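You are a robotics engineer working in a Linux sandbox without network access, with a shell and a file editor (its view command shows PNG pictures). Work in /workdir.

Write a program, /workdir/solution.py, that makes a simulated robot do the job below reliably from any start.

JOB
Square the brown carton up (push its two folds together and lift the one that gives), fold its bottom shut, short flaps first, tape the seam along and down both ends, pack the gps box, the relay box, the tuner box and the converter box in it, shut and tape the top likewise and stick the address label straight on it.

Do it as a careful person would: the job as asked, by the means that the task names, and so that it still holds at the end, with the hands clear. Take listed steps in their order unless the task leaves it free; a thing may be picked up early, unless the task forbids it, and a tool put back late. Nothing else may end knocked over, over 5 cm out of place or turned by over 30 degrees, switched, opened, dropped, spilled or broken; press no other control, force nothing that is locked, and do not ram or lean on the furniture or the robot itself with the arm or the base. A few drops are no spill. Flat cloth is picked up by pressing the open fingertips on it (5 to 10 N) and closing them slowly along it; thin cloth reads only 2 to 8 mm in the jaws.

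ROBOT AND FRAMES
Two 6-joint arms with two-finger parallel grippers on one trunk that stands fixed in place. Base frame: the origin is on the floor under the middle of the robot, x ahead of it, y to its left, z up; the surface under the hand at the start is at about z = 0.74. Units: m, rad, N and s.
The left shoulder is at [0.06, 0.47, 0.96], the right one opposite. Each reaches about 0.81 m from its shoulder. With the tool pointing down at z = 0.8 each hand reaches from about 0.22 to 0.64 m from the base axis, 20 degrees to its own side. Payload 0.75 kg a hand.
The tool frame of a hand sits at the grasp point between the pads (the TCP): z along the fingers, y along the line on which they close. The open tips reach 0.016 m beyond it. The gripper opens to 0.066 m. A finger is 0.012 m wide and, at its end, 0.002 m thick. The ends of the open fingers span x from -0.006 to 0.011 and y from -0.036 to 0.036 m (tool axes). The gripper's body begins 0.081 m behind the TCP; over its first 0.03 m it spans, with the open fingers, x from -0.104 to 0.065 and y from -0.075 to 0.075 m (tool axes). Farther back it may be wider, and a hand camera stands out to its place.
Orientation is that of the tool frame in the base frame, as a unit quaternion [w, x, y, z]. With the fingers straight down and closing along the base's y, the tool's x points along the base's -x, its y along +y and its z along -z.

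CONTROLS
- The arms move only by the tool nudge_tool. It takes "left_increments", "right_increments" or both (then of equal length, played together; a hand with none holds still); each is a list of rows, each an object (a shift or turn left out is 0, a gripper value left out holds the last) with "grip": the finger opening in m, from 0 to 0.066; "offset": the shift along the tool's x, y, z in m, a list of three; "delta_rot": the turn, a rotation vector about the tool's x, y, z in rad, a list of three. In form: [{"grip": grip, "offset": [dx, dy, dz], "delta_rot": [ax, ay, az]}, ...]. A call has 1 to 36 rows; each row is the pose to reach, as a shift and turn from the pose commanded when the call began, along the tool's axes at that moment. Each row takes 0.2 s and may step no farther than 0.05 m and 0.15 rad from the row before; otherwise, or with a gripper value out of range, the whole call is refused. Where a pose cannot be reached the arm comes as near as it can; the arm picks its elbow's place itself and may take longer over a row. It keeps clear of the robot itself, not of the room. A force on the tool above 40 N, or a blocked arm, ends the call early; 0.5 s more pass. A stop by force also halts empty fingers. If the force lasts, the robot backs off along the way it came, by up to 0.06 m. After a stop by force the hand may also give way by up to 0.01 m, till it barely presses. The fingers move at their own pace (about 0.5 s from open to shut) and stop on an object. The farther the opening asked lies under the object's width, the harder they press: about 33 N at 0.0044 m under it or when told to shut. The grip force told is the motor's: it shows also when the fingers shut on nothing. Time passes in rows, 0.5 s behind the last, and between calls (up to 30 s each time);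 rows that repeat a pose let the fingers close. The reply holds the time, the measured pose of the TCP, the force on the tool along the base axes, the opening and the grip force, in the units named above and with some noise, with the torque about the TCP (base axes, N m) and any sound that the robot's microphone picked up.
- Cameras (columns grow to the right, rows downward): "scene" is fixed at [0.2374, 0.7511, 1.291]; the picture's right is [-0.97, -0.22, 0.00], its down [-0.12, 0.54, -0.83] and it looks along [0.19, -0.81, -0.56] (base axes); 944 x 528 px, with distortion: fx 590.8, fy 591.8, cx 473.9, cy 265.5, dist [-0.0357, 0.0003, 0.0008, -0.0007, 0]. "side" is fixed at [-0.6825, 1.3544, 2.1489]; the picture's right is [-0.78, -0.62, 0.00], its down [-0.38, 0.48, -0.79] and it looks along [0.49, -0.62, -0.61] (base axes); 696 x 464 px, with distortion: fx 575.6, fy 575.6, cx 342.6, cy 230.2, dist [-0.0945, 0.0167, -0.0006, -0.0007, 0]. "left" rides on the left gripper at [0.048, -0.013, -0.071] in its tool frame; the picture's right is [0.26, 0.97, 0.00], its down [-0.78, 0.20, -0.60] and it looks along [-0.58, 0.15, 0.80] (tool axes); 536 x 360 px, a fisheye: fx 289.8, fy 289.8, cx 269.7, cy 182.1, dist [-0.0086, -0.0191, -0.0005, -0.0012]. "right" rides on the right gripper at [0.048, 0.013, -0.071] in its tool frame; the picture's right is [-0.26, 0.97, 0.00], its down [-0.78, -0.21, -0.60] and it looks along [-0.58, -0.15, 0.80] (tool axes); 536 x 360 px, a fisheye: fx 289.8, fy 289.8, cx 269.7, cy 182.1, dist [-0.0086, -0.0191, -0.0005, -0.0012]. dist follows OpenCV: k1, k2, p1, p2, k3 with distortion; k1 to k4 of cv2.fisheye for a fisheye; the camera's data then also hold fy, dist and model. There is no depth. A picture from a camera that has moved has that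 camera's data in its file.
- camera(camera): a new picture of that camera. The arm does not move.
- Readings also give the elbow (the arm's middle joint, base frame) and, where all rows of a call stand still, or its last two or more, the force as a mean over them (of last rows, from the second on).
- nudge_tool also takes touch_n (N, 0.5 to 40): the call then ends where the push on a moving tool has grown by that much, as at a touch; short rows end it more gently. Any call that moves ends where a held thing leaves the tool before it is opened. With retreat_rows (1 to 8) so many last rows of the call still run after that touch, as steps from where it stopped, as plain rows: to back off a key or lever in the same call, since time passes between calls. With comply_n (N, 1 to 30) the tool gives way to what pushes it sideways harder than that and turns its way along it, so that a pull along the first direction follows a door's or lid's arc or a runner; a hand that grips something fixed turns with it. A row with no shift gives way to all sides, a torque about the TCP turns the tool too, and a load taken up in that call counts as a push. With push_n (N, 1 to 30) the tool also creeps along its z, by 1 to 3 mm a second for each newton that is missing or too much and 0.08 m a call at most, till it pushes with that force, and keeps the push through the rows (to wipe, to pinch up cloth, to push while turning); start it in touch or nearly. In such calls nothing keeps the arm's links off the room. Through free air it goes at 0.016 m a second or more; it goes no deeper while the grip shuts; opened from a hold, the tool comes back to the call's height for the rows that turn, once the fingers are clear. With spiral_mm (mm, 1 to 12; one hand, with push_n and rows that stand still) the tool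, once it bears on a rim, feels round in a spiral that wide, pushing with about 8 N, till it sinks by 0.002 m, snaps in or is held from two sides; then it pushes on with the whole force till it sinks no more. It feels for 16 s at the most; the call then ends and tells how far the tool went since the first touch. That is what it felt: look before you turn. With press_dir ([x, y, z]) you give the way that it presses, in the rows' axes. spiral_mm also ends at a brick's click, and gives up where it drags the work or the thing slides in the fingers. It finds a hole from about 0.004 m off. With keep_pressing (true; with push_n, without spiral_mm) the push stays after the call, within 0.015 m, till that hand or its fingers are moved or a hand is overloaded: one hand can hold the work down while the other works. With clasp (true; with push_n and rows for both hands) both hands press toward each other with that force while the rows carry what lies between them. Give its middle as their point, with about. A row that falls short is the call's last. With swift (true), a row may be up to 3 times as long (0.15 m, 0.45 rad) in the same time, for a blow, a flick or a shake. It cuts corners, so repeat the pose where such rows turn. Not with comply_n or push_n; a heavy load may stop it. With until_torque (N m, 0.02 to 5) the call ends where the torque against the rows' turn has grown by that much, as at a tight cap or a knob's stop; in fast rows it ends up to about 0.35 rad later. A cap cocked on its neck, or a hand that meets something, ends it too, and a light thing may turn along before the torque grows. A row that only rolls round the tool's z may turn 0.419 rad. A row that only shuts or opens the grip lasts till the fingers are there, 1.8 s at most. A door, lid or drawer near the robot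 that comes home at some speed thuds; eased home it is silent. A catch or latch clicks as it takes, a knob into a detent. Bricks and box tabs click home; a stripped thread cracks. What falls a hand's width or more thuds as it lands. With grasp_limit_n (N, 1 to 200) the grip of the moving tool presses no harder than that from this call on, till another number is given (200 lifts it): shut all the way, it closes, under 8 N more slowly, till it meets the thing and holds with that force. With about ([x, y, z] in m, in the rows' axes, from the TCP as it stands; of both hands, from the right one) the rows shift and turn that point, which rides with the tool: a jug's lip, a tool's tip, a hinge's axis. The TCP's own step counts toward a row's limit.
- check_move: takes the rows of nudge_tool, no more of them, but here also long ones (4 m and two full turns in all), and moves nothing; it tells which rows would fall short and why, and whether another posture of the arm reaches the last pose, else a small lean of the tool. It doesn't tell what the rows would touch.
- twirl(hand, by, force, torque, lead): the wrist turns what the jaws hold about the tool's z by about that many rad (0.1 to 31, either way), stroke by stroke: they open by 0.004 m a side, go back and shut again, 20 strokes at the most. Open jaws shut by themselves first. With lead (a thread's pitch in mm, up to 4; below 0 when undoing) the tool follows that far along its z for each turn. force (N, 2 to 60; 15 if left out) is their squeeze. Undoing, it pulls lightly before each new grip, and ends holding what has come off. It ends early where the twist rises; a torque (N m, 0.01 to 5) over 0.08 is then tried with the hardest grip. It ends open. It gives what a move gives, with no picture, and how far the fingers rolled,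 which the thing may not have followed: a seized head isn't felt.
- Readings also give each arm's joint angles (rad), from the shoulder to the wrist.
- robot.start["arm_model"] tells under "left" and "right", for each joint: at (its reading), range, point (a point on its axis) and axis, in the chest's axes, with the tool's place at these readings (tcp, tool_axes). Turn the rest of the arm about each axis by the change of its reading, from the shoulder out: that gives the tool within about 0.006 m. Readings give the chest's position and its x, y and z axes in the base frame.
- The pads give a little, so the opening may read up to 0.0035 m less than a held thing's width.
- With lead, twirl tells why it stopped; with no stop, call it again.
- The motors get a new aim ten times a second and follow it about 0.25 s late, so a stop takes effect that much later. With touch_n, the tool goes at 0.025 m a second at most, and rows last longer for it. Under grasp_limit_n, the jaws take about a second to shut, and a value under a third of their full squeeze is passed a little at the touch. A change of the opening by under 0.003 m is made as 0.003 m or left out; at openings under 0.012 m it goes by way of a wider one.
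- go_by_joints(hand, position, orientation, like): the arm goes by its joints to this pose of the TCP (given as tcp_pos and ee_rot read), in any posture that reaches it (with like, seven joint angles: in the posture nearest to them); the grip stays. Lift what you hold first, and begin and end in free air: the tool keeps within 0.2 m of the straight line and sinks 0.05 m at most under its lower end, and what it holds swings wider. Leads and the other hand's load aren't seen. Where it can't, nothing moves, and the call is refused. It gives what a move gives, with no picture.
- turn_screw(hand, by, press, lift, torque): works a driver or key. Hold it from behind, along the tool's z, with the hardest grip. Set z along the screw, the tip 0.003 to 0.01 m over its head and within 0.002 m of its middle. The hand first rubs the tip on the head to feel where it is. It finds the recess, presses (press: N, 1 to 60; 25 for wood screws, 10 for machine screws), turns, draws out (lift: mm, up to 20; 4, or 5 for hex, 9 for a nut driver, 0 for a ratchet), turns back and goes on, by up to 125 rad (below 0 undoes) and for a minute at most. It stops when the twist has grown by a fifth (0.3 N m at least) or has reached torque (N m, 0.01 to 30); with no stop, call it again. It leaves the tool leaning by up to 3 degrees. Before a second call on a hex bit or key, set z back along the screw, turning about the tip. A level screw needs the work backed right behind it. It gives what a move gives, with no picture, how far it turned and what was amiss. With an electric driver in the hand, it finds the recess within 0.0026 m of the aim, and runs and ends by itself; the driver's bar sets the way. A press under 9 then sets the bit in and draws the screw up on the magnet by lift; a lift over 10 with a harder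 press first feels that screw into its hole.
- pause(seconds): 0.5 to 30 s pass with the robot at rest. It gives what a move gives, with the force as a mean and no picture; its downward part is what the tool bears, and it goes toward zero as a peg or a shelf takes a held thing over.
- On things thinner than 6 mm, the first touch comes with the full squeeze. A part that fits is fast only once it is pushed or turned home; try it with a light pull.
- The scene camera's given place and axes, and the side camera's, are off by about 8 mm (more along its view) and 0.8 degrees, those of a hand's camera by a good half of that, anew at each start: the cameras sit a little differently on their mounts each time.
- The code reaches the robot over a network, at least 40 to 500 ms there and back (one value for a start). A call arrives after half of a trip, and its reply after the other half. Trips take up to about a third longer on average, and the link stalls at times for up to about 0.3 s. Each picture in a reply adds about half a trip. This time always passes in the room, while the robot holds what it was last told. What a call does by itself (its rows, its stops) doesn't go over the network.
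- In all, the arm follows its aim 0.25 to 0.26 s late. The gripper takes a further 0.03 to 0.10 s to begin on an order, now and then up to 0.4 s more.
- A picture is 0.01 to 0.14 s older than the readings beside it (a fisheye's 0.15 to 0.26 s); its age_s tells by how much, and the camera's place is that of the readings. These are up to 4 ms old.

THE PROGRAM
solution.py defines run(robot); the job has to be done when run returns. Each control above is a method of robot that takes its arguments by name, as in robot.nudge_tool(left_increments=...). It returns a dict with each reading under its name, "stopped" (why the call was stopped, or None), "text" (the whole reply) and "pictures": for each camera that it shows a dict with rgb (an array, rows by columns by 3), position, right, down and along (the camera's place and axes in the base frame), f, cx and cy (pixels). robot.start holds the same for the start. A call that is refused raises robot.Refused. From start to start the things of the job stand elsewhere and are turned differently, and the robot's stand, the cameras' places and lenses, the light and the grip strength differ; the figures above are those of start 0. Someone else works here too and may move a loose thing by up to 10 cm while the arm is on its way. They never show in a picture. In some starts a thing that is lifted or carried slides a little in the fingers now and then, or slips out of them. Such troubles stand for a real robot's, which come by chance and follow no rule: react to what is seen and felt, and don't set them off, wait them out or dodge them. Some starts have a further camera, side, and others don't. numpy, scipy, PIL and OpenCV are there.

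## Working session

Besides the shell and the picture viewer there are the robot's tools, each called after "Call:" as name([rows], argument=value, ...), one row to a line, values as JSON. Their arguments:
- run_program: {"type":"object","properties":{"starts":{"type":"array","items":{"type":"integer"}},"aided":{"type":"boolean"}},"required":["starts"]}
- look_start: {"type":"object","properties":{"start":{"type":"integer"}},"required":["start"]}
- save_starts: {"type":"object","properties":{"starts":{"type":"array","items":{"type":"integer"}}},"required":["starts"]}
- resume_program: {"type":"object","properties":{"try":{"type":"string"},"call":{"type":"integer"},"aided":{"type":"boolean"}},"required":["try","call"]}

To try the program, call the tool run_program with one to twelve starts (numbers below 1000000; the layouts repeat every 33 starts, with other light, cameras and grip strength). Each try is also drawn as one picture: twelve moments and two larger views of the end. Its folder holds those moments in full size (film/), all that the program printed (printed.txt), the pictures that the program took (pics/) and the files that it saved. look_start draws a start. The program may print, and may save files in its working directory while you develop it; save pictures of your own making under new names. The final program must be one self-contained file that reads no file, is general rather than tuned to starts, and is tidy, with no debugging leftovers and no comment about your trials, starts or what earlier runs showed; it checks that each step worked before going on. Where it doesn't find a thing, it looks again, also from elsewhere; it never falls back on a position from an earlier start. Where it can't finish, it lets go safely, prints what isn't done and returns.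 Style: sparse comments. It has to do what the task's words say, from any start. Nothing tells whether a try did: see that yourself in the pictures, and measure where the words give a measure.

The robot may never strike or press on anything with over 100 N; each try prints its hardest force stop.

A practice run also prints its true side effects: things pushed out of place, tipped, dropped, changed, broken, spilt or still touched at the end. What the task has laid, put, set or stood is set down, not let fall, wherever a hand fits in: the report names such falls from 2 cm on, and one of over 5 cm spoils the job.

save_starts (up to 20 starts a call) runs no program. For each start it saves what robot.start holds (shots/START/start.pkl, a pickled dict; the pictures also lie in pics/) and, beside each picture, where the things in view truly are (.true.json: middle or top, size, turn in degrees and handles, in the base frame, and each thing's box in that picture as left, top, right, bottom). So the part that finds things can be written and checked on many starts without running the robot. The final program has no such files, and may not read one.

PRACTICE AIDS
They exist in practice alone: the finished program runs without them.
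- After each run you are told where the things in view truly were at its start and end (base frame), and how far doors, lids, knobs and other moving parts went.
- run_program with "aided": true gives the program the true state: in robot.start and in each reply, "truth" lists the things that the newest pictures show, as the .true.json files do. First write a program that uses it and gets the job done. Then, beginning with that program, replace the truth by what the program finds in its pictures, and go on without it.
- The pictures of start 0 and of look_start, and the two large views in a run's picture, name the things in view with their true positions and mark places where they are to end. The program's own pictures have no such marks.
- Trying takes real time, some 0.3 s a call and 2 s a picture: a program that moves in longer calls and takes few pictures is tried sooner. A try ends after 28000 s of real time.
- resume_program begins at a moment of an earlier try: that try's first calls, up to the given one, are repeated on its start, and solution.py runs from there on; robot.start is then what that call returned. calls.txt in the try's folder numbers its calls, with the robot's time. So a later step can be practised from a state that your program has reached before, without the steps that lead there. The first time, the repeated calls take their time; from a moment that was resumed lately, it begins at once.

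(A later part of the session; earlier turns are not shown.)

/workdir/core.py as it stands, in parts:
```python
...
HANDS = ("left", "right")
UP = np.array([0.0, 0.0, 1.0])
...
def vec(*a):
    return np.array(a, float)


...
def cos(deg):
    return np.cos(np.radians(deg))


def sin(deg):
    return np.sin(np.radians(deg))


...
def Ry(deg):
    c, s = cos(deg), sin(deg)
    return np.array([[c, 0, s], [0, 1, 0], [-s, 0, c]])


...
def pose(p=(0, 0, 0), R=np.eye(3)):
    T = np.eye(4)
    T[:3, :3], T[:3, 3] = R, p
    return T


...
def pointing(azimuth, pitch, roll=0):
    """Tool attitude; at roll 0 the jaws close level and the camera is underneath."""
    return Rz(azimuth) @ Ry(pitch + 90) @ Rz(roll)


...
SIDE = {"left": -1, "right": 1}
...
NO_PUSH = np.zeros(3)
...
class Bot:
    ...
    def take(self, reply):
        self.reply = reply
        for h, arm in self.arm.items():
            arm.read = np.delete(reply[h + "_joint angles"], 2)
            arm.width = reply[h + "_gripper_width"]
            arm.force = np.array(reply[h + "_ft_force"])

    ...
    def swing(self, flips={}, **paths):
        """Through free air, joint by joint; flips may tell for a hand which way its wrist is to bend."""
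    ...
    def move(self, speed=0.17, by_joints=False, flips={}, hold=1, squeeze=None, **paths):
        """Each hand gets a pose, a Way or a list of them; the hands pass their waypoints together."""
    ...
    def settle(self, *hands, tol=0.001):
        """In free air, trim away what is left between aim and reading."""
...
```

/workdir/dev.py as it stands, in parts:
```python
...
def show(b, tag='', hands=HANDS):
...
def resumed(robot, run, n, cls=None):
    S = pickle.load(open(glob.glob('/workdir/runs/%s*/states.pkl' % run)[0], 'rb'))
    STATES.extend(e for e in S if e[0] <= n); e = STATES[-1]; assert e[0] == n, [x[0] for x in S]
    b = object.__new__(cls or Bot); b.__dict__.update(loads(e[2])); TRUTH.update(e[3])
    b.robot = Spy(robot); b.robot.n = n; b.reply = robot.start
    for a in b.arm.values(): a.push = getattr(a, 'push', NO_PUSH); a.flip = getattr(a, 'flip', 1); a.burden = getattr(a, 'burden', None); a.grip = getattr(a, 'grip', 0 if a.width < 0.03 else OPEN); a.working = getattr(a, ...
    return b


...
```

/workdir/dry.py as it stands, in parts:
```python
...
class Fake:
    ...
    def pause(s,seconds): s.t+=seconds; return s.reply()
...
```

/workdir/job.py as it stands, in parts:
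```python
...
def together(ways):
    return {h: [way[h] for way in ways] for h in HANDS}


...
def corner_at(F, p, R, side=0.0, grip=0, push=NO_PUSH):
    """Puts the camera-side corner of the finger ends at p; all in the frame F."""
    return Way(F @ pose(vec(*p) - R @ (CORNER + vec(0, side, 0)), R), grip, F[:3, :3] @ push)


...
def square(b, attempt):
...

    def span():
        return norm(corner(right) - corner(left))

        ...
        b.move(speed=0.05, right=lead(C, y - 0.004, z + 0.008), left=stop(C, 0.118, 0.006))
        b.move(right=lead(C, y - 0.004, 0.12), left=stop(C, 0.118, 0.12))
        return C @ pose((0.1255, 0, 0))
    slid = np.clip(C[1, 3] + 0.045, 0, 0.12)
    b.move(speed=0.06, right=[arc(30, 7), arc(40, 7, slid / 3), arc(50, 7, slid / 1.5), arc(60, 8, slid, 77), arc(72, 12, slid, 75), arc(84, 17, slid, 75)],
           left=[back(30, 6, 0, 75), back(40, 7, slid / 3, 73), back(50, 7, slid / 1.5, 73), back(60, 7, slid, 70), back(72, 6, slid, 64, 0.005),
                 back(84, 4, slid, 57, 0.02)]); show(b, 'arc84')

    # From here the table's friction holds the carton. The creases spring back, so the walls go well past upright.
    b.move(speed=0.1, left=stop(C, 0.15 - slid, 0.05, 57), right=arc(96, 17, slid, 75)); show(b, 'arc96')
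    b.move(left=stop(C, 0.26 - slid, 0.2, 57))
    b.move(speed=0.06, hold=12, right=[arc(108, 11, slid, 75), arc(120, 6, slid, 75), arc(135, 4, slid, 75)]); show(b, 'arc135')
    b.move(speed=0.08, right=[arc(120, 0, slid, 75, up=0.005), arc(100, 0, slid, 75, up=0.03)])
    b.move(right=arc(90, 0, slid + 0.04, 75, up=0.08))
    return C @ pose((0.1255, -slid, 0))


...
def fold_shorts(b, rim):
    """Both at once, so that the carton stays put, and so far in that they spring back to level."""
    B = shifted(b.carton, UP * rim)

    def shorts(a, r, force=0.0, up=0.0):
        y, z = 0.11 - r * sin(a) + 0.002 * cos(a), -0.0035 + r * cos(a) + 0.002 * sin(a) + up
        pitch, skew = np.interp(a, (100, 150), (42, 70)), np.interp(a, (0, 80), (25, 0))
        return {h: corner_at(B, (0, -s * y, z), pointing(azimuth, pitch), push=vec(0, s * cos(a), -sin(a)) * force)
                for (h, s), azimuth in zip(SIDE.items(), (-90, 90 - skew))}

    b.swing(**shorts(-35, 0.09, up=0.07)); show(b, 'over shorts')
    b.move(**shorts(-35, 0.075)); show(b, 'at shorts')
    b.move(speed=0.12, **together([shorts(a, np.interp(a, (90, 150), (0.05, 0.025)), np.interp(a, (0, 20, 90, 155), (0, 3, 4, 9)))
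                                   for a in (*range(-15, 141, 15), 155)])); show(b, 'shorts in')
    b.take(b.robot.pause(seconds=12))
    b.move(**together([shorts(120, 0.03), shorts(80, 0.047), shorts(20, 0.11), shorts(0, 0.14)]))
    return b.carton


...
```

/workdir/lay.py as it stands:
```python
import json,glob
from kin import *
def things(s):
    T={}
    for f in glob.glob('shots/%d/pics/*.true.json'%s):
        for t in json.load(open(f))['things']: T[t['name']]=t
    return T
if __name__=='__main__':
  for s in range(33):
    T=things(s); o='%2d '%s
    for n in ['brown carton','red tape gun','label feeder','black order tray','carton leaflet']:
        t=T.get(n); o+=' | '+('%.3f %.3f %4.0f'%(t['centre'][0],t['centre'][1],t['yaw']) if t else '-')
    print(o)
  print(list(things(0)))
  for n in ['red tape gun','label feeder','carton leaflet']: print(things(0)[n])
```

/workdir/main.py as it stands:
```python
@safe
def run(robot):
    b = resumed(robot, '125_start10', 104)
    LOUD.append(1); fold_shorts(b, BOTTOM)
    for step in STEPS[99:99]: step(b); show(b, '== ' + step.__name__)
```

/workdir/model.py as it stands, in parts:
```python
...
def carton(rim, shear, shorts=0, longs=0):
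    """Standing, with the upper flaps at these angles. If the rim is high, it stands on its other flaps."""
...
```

Call:
resume_program(try="125_start10", call=104, aided=true)

```text
start 10: the program ran to its end; ended at 233 s after 10 calls; force stops 0; side effects: pc carton back bottom is still touched; pc carton left bottom is still touched; pc carton right bottom is still touched; pc carton front bottom is still touched; picture: runs/127_start10/film.png
truly, at the start (base frame, m): brown carton middle [0.401, 0.036, 0.742], turned -80.0 degrees; gps box middle [0.456, 0.405, 0.76], turned -167.0 degrees; brown carton inside top [0.357, 0.028, 0.818], turned -80.0 degrees; relay box middle [0.37, 0.376, 0.757], turned -167.0 degrees; tuner box middle [0.486, 0.285, 0.756], turned -167.0 degrees; converter box middle [0.397, 0.258, 0.762], turned -167.0 degrees; address label middle [0.373, -0.498, 0.815], turned -95.0 degrees; black order tray middle [0.427, 0.328, 0.747], turned -167.0 degrees; brown carton left top flap middle [0.478, 0.086, 0.748], turned to 0.0 degrees (shut 90.0, open 0.0); brown carton back bottom flap middle [0.341, -0.127, 0.751], turned to 0.0 degrees (shut 90.0, open 0.0); brown carton front bottom flap middle [0.314, 0.02, 0.742], turned to 0.0 degrees (shut 90.0, open 0.0); brown carton left bottom flap middle [0.311, 0.055, 0.748], turned to 0.0 degrees (shut 90.0, open 0.0); brown carton left wall middle [0.395, 0.071, 0.748], turned to 2.0 degrees (shut 90.0, open 0.0); brown carton back wall middle [0.428, -0.111, 0.751], turned to 178.0 degrees (shut 90.0, open 0.0); brown carton front top flap middle [0.488, 0.052, 0.742], turned to 0.0 degrees (shut 90.0, open 0.0); blue cloth middle [0.78, 0.425, 0.762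], its own corners [[0.7, 0.465, 0.749], [0.725, 0.435, 0.741], [0.827, 0.326, 0.741], [0.773, 0.508, 0.746]], 21% lying open
truly, at the end (base frame, m): brown carton middle [0.326, -0.118, 0.866], turned -2.0 degrees; gps box middle [0.456, 0.405, 0.76], turned -167.0 degrees; brown carton inside top [0.329, -0.041, 0.911], turned -2.0 degrees; relay box middle [0.37, 0.376, 0.757], turned -167.0 degrees; tuner box middle [0.486, 0.285, 0.756], turned -167.0 degrees; converter box middle [0.397, 0.258, 0.762], turned -167.0 degrees; address label middle [0.373, -0.498, 0.815], turned -95.0 degrees; brown carton left bottom flap middle [0.277, -0.068, 0.951], turned to 2.3 degrees (shut 90.0, open 0.0); brown carton right bottom flap middle [0.497, -0.077, 0.951], turned to 2.0 degrees (shut 90.0, open 0.0); brown carton front bottom flap middle [0.326, -0.119, 0.955], turned to -1.1 degrees (shut 90.0, open 0.0); brown carton back bottom flap middle [0.448, -0.026, 0.955], turned to -0.8 degrees (shut 90.0, open 0.0); brown carton left wall middle [0.276, -0.066, 0.866], turned to 37.9 degrees (shut 90.0, open 0.0); brown carton right wall middle [0.498, -0.078, 0.866], turned to 37.9 degrees (shut 90.0, open 0.0); brown carton back wall middle [0.448, -0.026, 0.866], turned to 142.1 degrees (shut 90.0, open 0.0); brown carton left top flap middle [0.276, -0.066, 0.782], turned to 0.0 degrees (shut 90.0, open 0.0); brown carton right top flap middle [0.498, -0.078, 0.782], turned to -0.0 degrees (shut 90.0, open 0.0)
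truly, parts that move: brown carton left top flap turns from 90 (shut) to 0 (open) degrees: 0 at the start, 0 to 0 on the way, 0 at the end; brown carton back bottom flap turns from 90 (shut) to 0 (open) degrees: 0 at the start, -0.8 to 0 on the way, -0.8 at the end; brown carton front bottom flap turns from 90 (shut) to 0 (open) degrees: 0 at the start, -1.1 to 0.5 on the way, -1.1 at the end; brown carton left bottom flap turns from 90 (shut) to 0 (open) degrees: 0 at the start, 0 to 6.5 on the way, 2.3 at the end; brown carton left wall turns from 90 (shut) to 0 (open) degrees: 2 at the start, 2 to 88.3 on the way, 37.9 at the end; brown carton back wall turns from 90 (shut) to 0 (open) degrees: 178 at the start, 91.7 to 178 on the way, 142.1 at the end; brown carton front top flap turns from 90 (shut) to 0 (open) degrees: 0 at the start, -1.1 to 0 on the way, -1 at the end; brown carton right bottom flap turns from 90 (shut) to 0 (open) degrees: -0.1 at the start, -0.1 to 5.2 on the way, 2 at the end
over shorts [105 t221] l1,0,1 F1,-4,1 r0,2,2 F-7,-2,-2 | lbf=1 lw=88 332,-127,866 y-45 t90
at shorts [106 t223] l1,-1,1 F0,-1,2 r0,1,-4 F1,0,1 |
a-15 [107 t224] l-1,0,-1 F-1,3,1 r2,0,2 F7,2,0 |
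    [  5. 128. 219.] [   9. -120.  216.]
a-7 [108 t225] l2,1,0 F-2,5,0 r-1,4,2 F7,1,0 | lbf=3 rbf=2 332,-128,866 y-44 t90
    [  5. 122. 219.] [   7. -118.  217.]
a0 [109 t226] l3,1,1 F-3,5,0 r-4,8,2 F8,1,0 | lbf=6 lw=86 rbf=5 332,-131,866 y-43 t90
    [  9. 119. 219.] [   6. -114.  218.]
a7 [110 t228] l1,1,0 F-1,4,0 r-1,2,0 F-4,-3,0 | lbf=5 lw=63 327,-128,866 y-22 t90
    [ 42.  97. 220.] [ -36. -101.  220.]
a15 [111 t229] l-1,-1,-1 F-2,4,0 r4,-5,-1 F-3,-2,0 | kbf=-1 fbf=-1 lbf=4 lw=52 rbf=4 329,-120,866 y-13 t90
    [ 40.  82. 220.] [-58. -83. 220.]
a22 [112 t230] l-1,-1,2 F-2,4,0 r6,-6,1 F-4,-3,-1 | ftf=-1 lw=46 330,-117,866 y-7 t90
    [ 37.  71. 216.] [-70. -70. 216.]
a30 [113 t231] l0,-2,3 F-2,6,1 r5,-5,0 F-4,-2,0 | lbf=3 lw=43 rbf=2 332,-120,866 y-4 t90
    [ 37.  66. 212.] [-71. -61. 214.]
a45 [114 t233] l-1,-2,4 F-2,5,1 r3,-3,-1 F-4,-3,3 | lbf=2 lw=38 326,-118,866 y-2 t90
    [ 29.  52. 203.] [-71. -57. 208.]
```

```bash
cd /workdir && cat > /tmp/p.py <<'E'
s=open('job.py').read()
a=s.index("        pitch, skew = np.interp(a, (100, 150)"); e=s.index("    b.take(b.robot.pause(seconds=12))")
s=s[:a]+'''        pitch, skew = np.interp(a, (100, 150), (42, 70)), np.interp(a, (42, 90), (25, 0))
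        return {h: corner_at(B, (0, -s * y, z), pointing(azimuth, pitch), push=vec(0, s * cos(a), -sin(a)) * force)
                for (h, s), azimuth in zip(SIDE.items(), (-90, 90 - skew))}

    # Until the flaps brace it, the carton buckles sideways under a slow push; so it begins briskly and high up.
    b.swing(**shorts(-35, 0.09, up=0.07))
    b.move(**shorts(-36, 0.072))
    b.settle(*HANDS)
    b.move(**together([shorts(a, np.interp(a, (16, 60, 90, 150), (0.06, 0.05, 0.05, 0.025)), np.interp(a, (-10, 16, 90, 155), (0, 2.9, 4, 9)))
                       for a in (-10, 16, 42, *range(60, 141, 15), 155)])); show(b, 'shorts in')
'''+s[e:]
open('job.py','w').write(s)
E
python3 /tmp/p.py; ./go 125_start10 104 'LOUD.append(1); fold_shorts(b, BOTTOM); show(b, "end")';  P=0 python3 dry.py 125_start10:104 -v | cut -c1-200
```

```text
125_start10:104 t27 l M11.6@7 q5 1.15@3 r M13.0@7 q5 1.98@7 ymin -0.32@0 gun 
   shorts in [109 t11] l14,1,9 F0,0,0 r-22,28,-5 F0,0,0 | ftf=-1 lbf=1 lw=88 332,-127,866 y-45 t90 
   end [111 t27] l3,-2,-9 F0,0,0 r-2,1,-2 F0,0,0 | 
```

Call:
resume_program(try="125_start10", call=104, aided=true)

```text
start 10: the program ran to its end; ended at 247 s after 7 calls; force stops 0; side effects: none; picture: runs/128_start10/film.png
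truly, at the start (base frame, m): brown carton middle [0.401, 0.036, 0.742], turned -80.0 degrees; gps box middle [0.456, 0.405, 0.76], turned -167.0 degrees; brown carton inside top [0.357, 0.028, 0.818], turned -80.0 degrees; relay box middle [0.37, 0.376, 0.757], turned -167.0 degrees; tuner box middle [0.486, 0.285, 0.756], turned -167.0 degrees; converter box middle [0.397, 0.258, 0.762], turned -167.0 degrees; address label middle [0.373, -0.498, 0.815], turned -95.0 degrees; black order tray middle [0.427, 0.328, 0.747], turned -167.0 degrees; brown carton left top flap middle [0.478, 0.086, 0.748], turned to 0.0 degrees (shut 90.0, open 0.0); brown carton back bottom flap middle [0.341, -0.127, 0.751], turned to 0.0 degrees (shut 90.0, open 0.0); brown carton front bottom flap middle [0.314, 0.02, 0.742], turned to 0.0 degrees (shut 90.0, open 0.0); brown carton left bottom flap middle [0.311, 0.055, 0.748], turned to 0.0 degrees (shut 90.0, open 0.0); brown carton left wall middle [0.395, 0.071, 0.748], turned to 2.0 degrees (shut 90.0, open 0.0); brown carton back wall middle [0.428, -0.111, 0.751], turned to 178.0 degrees (shut 90.0, open 0.0); brown carton front top flap middle [0.488, 0.052, 0.742], turned to 0.0 degrees (shut 90.0, open 0.0); blue cloth middle [0.78, 0.425, 0.762], its own corners [[0.7, 0.465, 0.749], [0.725, 0.435, 0.741], [0.827, 0.326, 0.741], [0.773, 0.508, 0.746]], 21% lying open
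truly, at the end (base frame, m): brown carton middle [0.331, -0.132, 0.866], turned -45.0 degrees; gps box middle [0.456, 0.405, 0.76], turned -167.0 degrees; brown carton inside top [0.385, -0.078, 0.911], turned -45.0 degrees; relay box middle [0.37, 0.376, 0.757], turned -167.0 degrees; tuner box middle [0.486, 0.285, 0.756], turned -167.0 degrees; converter box middle [0.397, 0.258, 0.762], turned -167.0 degrees; address label middle [0.373, -0.498, 0.815], turned -95.0 degrees; brown carton right bottom flap middle [0.441, -0.131, 0.91], turned to 95.2 degrees (shut 90.0, open 0.0); brown carton left bottom flap middle [0.335, -0.029, 0.911], turned to 93.7 degrees (shut 90.0, open 0.0); brown carton back bottom flap middle [0.445, -0.028, 0.955], turned to -1.2 degrees (shut 90.0, open 0.0); brown carton front bottom flap middle [0.331, -0.132, 0.955], turned to -0.0 degrees (shut 90.0, open 0.0); brown carton right wall middle [0.466, -0.159, 0.866], turned to 87.4 degrees (shut 90.0, open 0.0); brown carton left wall middle [0.309, 0.0, 0.866], turned to 87.4 degrees (shut 90.0, open 0.0); brown carton back wall middle [0.444, -0.028, 0.866], turned to 92.6 degrees (shut 90.0, open 0.0); brown carton right top flap middle [0.466, -0.159, 0.782], turned to -0.0 degrees (shut 90.0, open 0.0); brown carton left top flap middle [0.309, 0.0, 0.782], turned to 0.0 degrees (shut 90.0, open 0.0)
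truly, parts that move: brown carton left top flap turns from 90 (shut) to 0 (open) degrees: 0 at the start, 0 to 0 on the way, 0 at the end; brown carton back bottom flap turns from 90 (shut) to 0 (open) degrees: 0 at the start, -1.2 to 0 on the way, -1.2 at the end; brown carton front bottom flap turns from 90 (shut) to 0 (open) degrees: 0 at the start, -3.2 to 0.5 on the way, -0 at the end; brown carton left bottom flap turns from 90 (shut) to 0 (open) degrees: 0 at the start, 0 to 141.2 on the way, 93.7 at the end; brown carton left wall turns from 90 (shut) to 0 (open) degrees: 2 at the start, 2 to 88.3 on the way, 87.4 at the end; brown carton back wall turns from 90 (shut) to 0 (open) degrees: 178 at the start, 91.7 to 178 on the way, 92.6 at the end; brown carton front top flap turns from 90 (shut) to 0 (open) degrees: 0 at the start, -1.1 to 0 on the way, -1.1 at the end; brown carton right bottom flap turns from 90 (shut) to 0 (open) degrees: -0.1 at the start, -0.1 to 149.9 on the way, 95.2 at the end
shorts in [109 t230] l7,8,-11 F0,2,13 r1,2,5 F-3,8,2 | kbf=-1 fbf=-3 lbf=140 lw=87 rbf=149 330,-131,866 y-44 t90
end [111 t247] l-2,2,-1 F1,-4,-1 r1,-1,0 F-5,-3,-2 | fbf=-0 lbf=94 rbf=95 331,-132,866 y-45 t90
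```

```bash
cd /workdir && grep -E "push|arc|down" runs/125_start1/log.txt | cut -c1-140; grep -E "push|arc|down" runs/125_start9/log.txt | cut -c1-140; grep -E "arc" runs/125_start6/log.txt runs/125_start10/log.txt| cut -c1-160; grep "^MOVED\|find flat" runs/125_start1/log.txt | tail -1; grep -n "seen flat" runs/125_start1/log.txt
```

```text
down 3.6 y -248 span 368 [75 t134] l-1,-4,-1 F-1,3,15 r0,0,0 F-2,-6,8 | 446,73,744 y-85 t1
push 2.6 [77 t138] l-3,-6,-1 F-5,15,12 r0,-3,-2 F1,-17,0 | lw=13 447,75,744 y-85 t1
push 11.3 [78 t140] l-2,-7,0 F-4,14,12 r0,-6,-6 F1,-16,3 | lw=32 447,74,744 y-85 t1
arc84 [79 t146] l2,2,1 F5,0,-4 r-2,8,1 F-4,-6,18 | lw=90 454,-36,756 y-84 t8
arc96 [80 t147] l0,-1,0 F5,-4,-2 r-1,4,0 F-3,-4,18 | lw=96 454,-34,742 y-84 t0
arc135 [82 t155] l-1,0,-1 F4,0,-2 r-8,12,6 F-3,-4,1 | lw=79 439,93,742 y-80 t0
down 1.9 y -250 span 369 [76 t151] l0,-4,1 F-1,2,11 r1,0,0 F-2,-5,6 | 445,43,744 y-86 t1
push 2.5 [78 t156] l-3,-9,0 F-3,14,15 r2,-6,-1 F2,-16,0 | lw=12 447,48,744 y-87 t1
push 10.7 [79 t158] l-3,-9,0 F-2,15,15 r1,-6,-2 F1,-17,3 | lw=30
arc84 [80 t164] l2,0,4 F3,2,-3 r-2,7,1 F-3,-6,17 | lw=91 449,-40,756 y-85 t7
arc96 [81 t166] l0,0,1 F3,-2,-2 r-1,4,-1 F-4,-2,18 | lw=96 449,-38,742 y-85 t0
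arc135 [83 t174] l0,1,-1 F0,-1,-2 r-10,12,7 F0,-3,1 | lw=94 426,48,755 y-91 t7
runs/125_start6/log.txt:arc84 [68 t117] l2,-1,4 F6,1,-4 r-2,8,1 F-2,-6,16 | lw=88 449,-39,754 y-92 t7
runs/125_start6/log.txt:arc96 [69 t118] l0,-1,0 F4,-3,-2 r-2,4,0 F-4,-3,18 | lw=95 449,-38,742 y-92 t0
runs/125_start6/log.txt:arc135 [71 t126] l-2,-2,-2 F1,0,-1 r-5,10,7 F-4,-4,1 | lw=135 450,-34,742 y-91 t0
runs/125_start10/log.txt:arc84 [67 t135] l1,0,2 F4,0,-4 r-2,6,1 F-2,-6,16 | lw=91 444,-47,757 y-89 t8
runs/125_start10/log.txt:arc96 [68 t137] l1,-1,2 F4,-3,-3 r-1,3,-1 F-3,-2,18 | lw=96 444,-44,742 y-89 t0
runs/125_start10/log.txt:arc135 [70 t145] l0,0,-1 F2,-1,-1 r-7,9,5 F-3,-3,0 | lw=134 448,-37,742 y-89 t0
   find flat carton: ok (296 .34 .92) err 3,-3,2 0.2
16:seen flat carton [54 t94] l1,-1,0 F1,-3,0 r0,0,0 F3,3,0 |
20:seen flat carton [66 t117] l0,0,-1 F3,-4,-1 r-1,-1,0 F2,3,0 |
```

```bash
cd /workdir && cat > x.py <<'E'
def go_on(b, y, z):
    C, foot = b.carton, 0.012
    slid = np.clip(C[1, 3] + 0.045, 0, 0.12)
    def stop(F, y, z, pitch=78.5, push=NO_PUSH):
        return corner_at(F, (0, y, z), pointing(-90, pitch, 180), push=push)
    def lead(F, y, z, pitch=78, push=NO_PUSH):
        return corner_at(F, (0.005, y, z), Ry(-9.5) @ pointing(90, pitch, 170), foot, 0.02, push)
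    def arc(a, force, slid=0.0, pitch=78, slant=1.0, up=0.0):
        return lead(C, y + 0.15 * (1 - cos(a)) - slid, z + 0.15 * sin(a) - 0.005 + 0.003 * min(a / 45, 1) + up, pitch,
                    vec(0, cos(a * slant), -sin(a * slant)) * force)
    b.move(left=stop(C, 0.26 - slid, 0.2, 57)); show(b, 'away')
    for a, f in ((99, 17), (102, 17), (105, 14), (108, 11), (114, 9)):
        b.move(speed=0.06, right=arc(a, f, slid, 75)); show(b, 'a%d' % a)
E
./go 125_start1 80 'LOUD.append(1); go_on(b, -0.248, 0.0036)'; ./mk see.py cal.py fit.py model.py aid.py job.py x.py main.py
```

```text
(no output)
```

Call:
resume_program(try="125_start1", call=80, aided=true)

```text
start 1: the program ran to its end; ended at 147 s after 0 calls; force stops 0; side effects: pc carton right is still touched; picture: runs/129_start1/film.png
truly, at the start (base frame, m): brown carton middle [0.462, 0.041, 0.742], turned -86.0 degrees; gps box middle [0.508, 0.296, 0.76], turned 106.0 degrees; brown carton inside top [0.418, 0.038, 0.818], turned -86.0 degrees; relay box middle [0.475, 0.381, 0.757], turned 106.0 degrees; tuner box middle [0.39, 0.26, 0.756], turned 106.0 degrees; converter box middle [0.358, 0.347, 0.762], turned 106.0 degrees; address label middle [0.335, -0.519, 0.815], turned -104.0 degrees; black order tray middle [0.43, 0.321, 0.747], turned 106.0 degrees; brown carton left bottom flap middle [0.375, 0.07, 0.748], turned to 0.0 degrees (shut 90.0, open 0.0); brown carton left wall middle [0.459, 0.076, 0.748], turned to 2.0 degrees (shut 90.0, open 0.0); brown carton front bottom flap middle [0.373, 0.034, 0.742], turned to 0.0 degrees (shut 90.0, open 0.0); brown carton left top flap middle [0.544, 0.083, 0.748], turned to 0.0 degrees (shut 90.0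, open 0.0); brown carton back bottom flap middle [0.385, -0.115, 0.751], turned to 0.0 degrees (shut 90.0, open 0.0); brown carton front top flap middle [0.551, 0.048, 0.742], turned to 0.0 degrees (shut 90.0, open 0.0); brown carton back wall middle [0.474, -0.108, 0.751], turned to 178.0 degrees (shut 90.0, open 0.0); red tape gun middle [0.431, -0.304, 0.769], turned -2.0 degrees
truly, at the end (base frame, m): brown carton middle [0.454, -0.034, 0.742], turned -84.0 degrees; gps box middle [0.508, 0.296, 0.76], turned 106.0 degrees; brown carton inside top [0.41, -0.039, 0.818], turned -84.0 degrees; relay box middle [0.475, 0.381, 0.757], turned 106.0 degrees; tuner box middle [0.39, 0.26, 0.756], turned 106.0 degrees; converter box middle [0.358, 0.347, 0.762], turned 106.0 degrees; address label middle [0.335, -0.519, 0.815], turned -104.0 degrees; brown carton left wall middle [0.441, 0.085, 0.818], turned to 96.2 degrees (shut 90.0, open 0.0); brown carton right wall middle [0.465, -0.137, 0.818], turned to 96.2 degrees (shut 90.0, open 0.0); brown carton left top flap middle [0.525, 0.094, 0.818], turned to 0.0 degrees (shut 90.0, open 0.0); brown carton left bottom flap middle [0.357, 0.076, 0.818], turned to 0.0 degrees (shut 90.0, open 0.0); brown carton right bottom flap middle [0.381, -0.147, 0.818], turned to 0.0 degrees (shut 90.0, open 0.0); brown carton back wall middle [0.452, -0.018, 0.894], turned to 83.8 degrees (shut 90.0, open 0.0); brown carton right top flap middle [0.55, -0.128, 0.818], turned to -0.0 degrees (shut 90.0, open 0.0); brown carton back bottom flap middle [0.364, -0.028, 0.894], turned to 0.1 degrees (shut 90.0, open 0.0); brown carton back top flap middle [0.541, -0.008, 0.894], turned to 0.1 degrees (shut 90.0, open 0.0)
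truly, parts that move: brown carton left bottom flap turns from 90 (shut) to 0 (open) degrees: 0 at the start, 0 to 0 on the way, 0 at the end; brown carton left wall turns from 90 (shut) to 0 (open) degrees: 2 at the start, 2 to 96.2 on the way, 96.2 at the end; brown carton front bottom flap turns from 90 (shut) to 0 (open) degrees: 0 at the start, 0 to 0.3 on the way, 0.3 at the end; brown carton left top flap turns from 90 (shut) to 0 (open) degrees: 0 at the start, 0 to 0 on the way, 0 at the end; brown carton back bottom flap turns from 90 (shut) to 0 (open) degrees: 0 at the start, 0 to 0.1 on the way, 0.1 at the end; brown carton front top flap turns from 90 (shut) to 0 (open) degrees: 0 at the start, 0 to 0.1 on the way, 0.1 at the end; brown carton back wall turns from 90 (shut) to 0 (open) degrees: 178 at the start, 83.8 to 178 on the way, 83.8 at the end; brown carton back top flap turns from 90 (shut) to 0 (open) degrees: 0 at the start, 0 to 0.1 on the way, 0.1 at the end
['442,run', '1575,run', '427,resumed'] AssertionError: [42, 42, 49, 54, 62, 63, 64, 65, 66, 67, 68, 70, 76, 76, 81, 82, 83, 84, 91, 96, 104]
```

```bash
cd /workdir && sed -i "s#glob.glob('/workdir/runs/%s\*/states.pkl' % run)\[0\]#sorted(glob.glob('/workdir/runs/%s*/states.pkl' % run))[0]#" dev.py && ./mk see.py cal.py fit.py model.py aid.py job.py x.py main.py && python3 dry.py 125_start1:80 -v | cut -c1-100 | tail -2
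```

```text
   a108 [85 t7] l-1,-1,-6 F0,0,0 r-1,14,22 F0,0,0 | 
   a114 [86 t8] l-1,-1,-6 F0,0,0 r-3,14,20 F0,0,0 | 
```

Call:
resume_program(try="125_start1", call=80, aided=true)

```text
start 1: the program ran to its end; ended at 156 s after 6 calls; force stops 0; side effects: pc carton right is still touched; picture: runs/130_start1/film.png
truly, at the start (base frame, m): brown carton middle [0.462, 0.041, 0.742], turned -86.0 degrees; gps box middle [0.508, 0.296, 0.76], turned 106.0 degrees; brown carton inside top [0.418, 0.038, 0.818], turned -86.0 degrees; relay box middle [0.475, 0.381, 0.757], turned 106.0 degrees; tuner box middle [0.39, 0.26, 0.756], turned 106.0 degrees; converter box middle [0.358, 0.347, 0.762], turned 106.0 degrees; address label middle [0.335, -0.519, 0.815], turned -104.0 degrees; black order tray middle [0.43, 0.321, 0.747], turned 106.0 degrees; brown carton left bottom flap middle [0.375, 0.07, 0.748], turned to 0.0 degrees (shut 90.0, open 0.0); brown carton left wall middle [0.459, 0.076, 0.748], turned to 2.0 degrees (shut 90.0, open 0.0); brown carton front bottom flap middle [0.373, 0.034, 0.742], turned to 0.0 degrees (shut 90.0, open 0.0); brown carton left top flap middle [0.544, 0.083, 0.748], turned to 0.0 degrees (shut 90.0, open 0.0); brown carton back bottom flap middle [0.385, -0.115, 0.751], turned to 0.0 degrees (shut 90.0, open 0.0); brown carton front top flap middle [0.551, 0.048, 0.742], turned to 0.0 degrees (shut 90.0, open 0.0); brown carton back wall middle [0.474, -0.108, 0.751], turned to 178.0 degrees (shut 90.0, open 0.0); red tape gun middle [0.431, -0.304, 0.769], turned -2.0 degrees
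truly, at the end (base frame, m): brown carton middle [0.454, -0.035, 0.742], turned -84.0 degrees; gps box middle [0.508, 0.296, 0.76], turned 106.0 degrees; relay box middle [0.475, 0.381, 0.757], turned 106.0 degrees; tuner box middle [0.39, 0.26, 0.756], turned 106.0 degrees; converter box middle [0.358, 0.347, 0.762], turned 106.0 degrees; address label middle [0.335, -0.519, 0.815], turned -104.0 degrees; brown carton right wall middle [0.463, -0.112, 0.812], turned to 116.3 degrees (shut 90.0, open 0.0); brown carton right bottom flap middle [0.378, -0.122, 0.811], turned to 0.0 degrees (shut 90.0, open 0.0); brown carton right top flap middle [0.547, -0.103, 0.811], turned to -0.0 degrees (shut 90.0, open 0.0); brown carton back wall middle [0.447, 0.032, 0.88], turned to 63.7 degrees (shut 90.0, open 0.0); brown carton back bottom flap middle [0.359, 0.022, 0.88], turned to 0.1 degrees (shut 90.0, open 0.0); brown carton back top flap middle [0.535, 0.041, 0.88], turned to 0.1 degrees (shut 90.0, open 0.0); brown carton front bottom flap middle [0.366, -0.044, 0.742], turned to 0.3 degrees (shut 90.0, open 0.0); brown carton front top flap middle [0.543, -0.025, 0.742], turned to 0.1 degrees (shut 90.0, open 0.0); brown carton left wall middle [0.439, 0.109, 0.81], turned to 116.3 degrees (shut 90.0, open 0.0); brown carton left top flap middle [0.523, 0.119, 0.81], turned to 0.0 degrees (shut 90.0, open 0.0)
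truly, parts that move: brown carton left bottom flap turns from 90 (shut) to 0 (open) degrees: 0 at the start, 0 to 0 on the way, 0 at the end; brown carton left wall turns from 90 (shut) to 0 (open) degrees: 2 at the start, 2 to 116.3 on the way, 116.3 at the end; brown carton front bottom flap turns from 90 (shut) to 0 (open) degrees: 0 at the start, 0 to 0.3 on the way, 0.3 at the end; brown carton left top flap turns from 90 (shut) to 0 (open) degrees: 0 at the start, 0 to 0 on the way, 0 at the end; brown carton back bottom flap turns from 90 (shut) to 0 (open) degrees: 0 at the start, 0 to 0.1 on the way, 0.1 at the end; brown carton front top flap turns from 90 (shut) to 0 (open) degrees: 0 at the start, 0 to 0.1 on the way, 0.1 at the end; brown carton back wall turns from 90 (shut) to 0 (open) degrees: 178 at the start, 63.7 to 178 on the way, 63.7 at the end; brown carton right wall turns from 90 (shut) to 0 (open) degrees: 96.2 at the start, 96.2 to 116.3 on the way, 116.3 at the end
away [81 t150] l0,0,1 F-1,0,-2 r0,4,0 F-3,-1,18 | lw=96 454,-34,742 y-84 t0
a99 [82 t151] l0,0,1 F0,-1,-2 r0,2,0 F-3,-1,18 | lw=100
a102 [83 t152] l-1,0,-1 F0,-1,-2 r0,4,0 F-2,0,19 | lw=102
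a105 [84 t153] l-1,0,-1 F0,0,-3 r0,2,1 F-3,0,15 | lw=106 454,-35,742 y-84 t0
a108 [85 t154] l-1,0,-1 F3,0,0 r1,0,1 F0,2,11 | lw=110
a114 [86 t156] l-1,0,-1 F4,-1,-1 r1,1,2 F-2,3,10 | lw=116
```

```bash
cd /workdir && cat > /tmp/p.py <<'E'
s=open('job.py').read()
a=s.index("    # From here the table's friction holds the carton."); e=s.index("    return C @ pose((0.1255, -slid, 0))")
s=s[:a]+'''    # The creases spring back, so the left hand presses the walls on well past upright.
    b.move(speed=0.1, left=stop(C, 0.15 - slid, 0.05, 57), right=arc(96, 17, slid, 75)); show(b, 'arc96')
    b.move(left=[stop(C, 0.175 - slid, 0.19, 57), roof(96, up=0.025)])
    b.move(speed=0.06, left=[roof(96), roof(96, 12)]); show(b, 'roof')
    b.move(speed=0.06, left=roof(108, 12), right=arc(108, 10, slid, 75)); show(b, 'arc108')
    b.move(right=[arc(106, 0, slid, 75), arc(96, 0, slid + 0.06, 75, up=0.08)])
    b.move(speed=0.08, hold=15, left=[roof(120, 8), roof(135, 6)]); show(b, 'arc135')
    b.move(speed=0.08, left=[roof(135), roof(120, up=0.005), roof(100, up=0.03)])
    b.move(left=roof(110, up=0.08))
'''+s[e:]
s=s.replace('''    def span():
''','''    def roof(a, force=0, up=0.0):
        return stop(C, -0.15 * cos(a) - slid, low + 0.0065 + 0.15 * sin(a) + up, 80, -UP * force)

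    def span():
''')
open('job.py','w').write(s)
E
python3 /tmp/p.py; N=2 ./go; NEAR=0.025 LOW=-0.01 python3 dry.py 1 9 6 10 2 24 | cut -c1-200; sed -n '/^def square/,/^# ---/p' job.py | grep -n "span"
```

```text
1 t82 l M12.4@42 q5 2.27@37 r M12.5@44 q5 2.26@15 ymin -0.51@19 gun 
9 t83 l M13.4@42 q5 2.28@37 r M12.8@42 q5 2.26@15 ymin -0.51@19 gun 
6 t82 l M12.6@44 q5 2.26@15 r M12.0@42 q5 2.26@15 ymin -0.51@19 gun 
10 t83 l M12.5@45 q5 2.48@37 r M11.8@45 q5 2.26@15 ymin -0.51@19 gun 
2 t84 l M14.1@43 q5 2.80@37 r M11.7@43 q5 2.26@15 ymin -0.51@19 gun 
24 t83 l M13.7@43 q5 2.26@15 r M11.7@43 q5 2.30@37 ymin -0.51@19 gun 
26:    def span():
37:    (_, y, z), flat = corner(right), span(); show(b, 'down %.1f y %.0f span %.0f' % (z * 1000, y * 1000, flat * 1000))
38:    b.move(speed=0.025, right=[lead(C, y, z, push=vec(0, 8, -1)), arc(12, 8, slant=0)]); show(b, 'lift %.1f' % ((flat - span()) * 1000))
39:    for a in (12, 28) if flat - span() < 0.018 else ():
41:            flat = span()
43:        show(b, 'push %.1f' % ((flat - span()) * 1000))  #D
44:    if not 0.006 < flat - span() < 0.018:
```

```bash
cd /workdir && ./go
```

```text
(no output)
```

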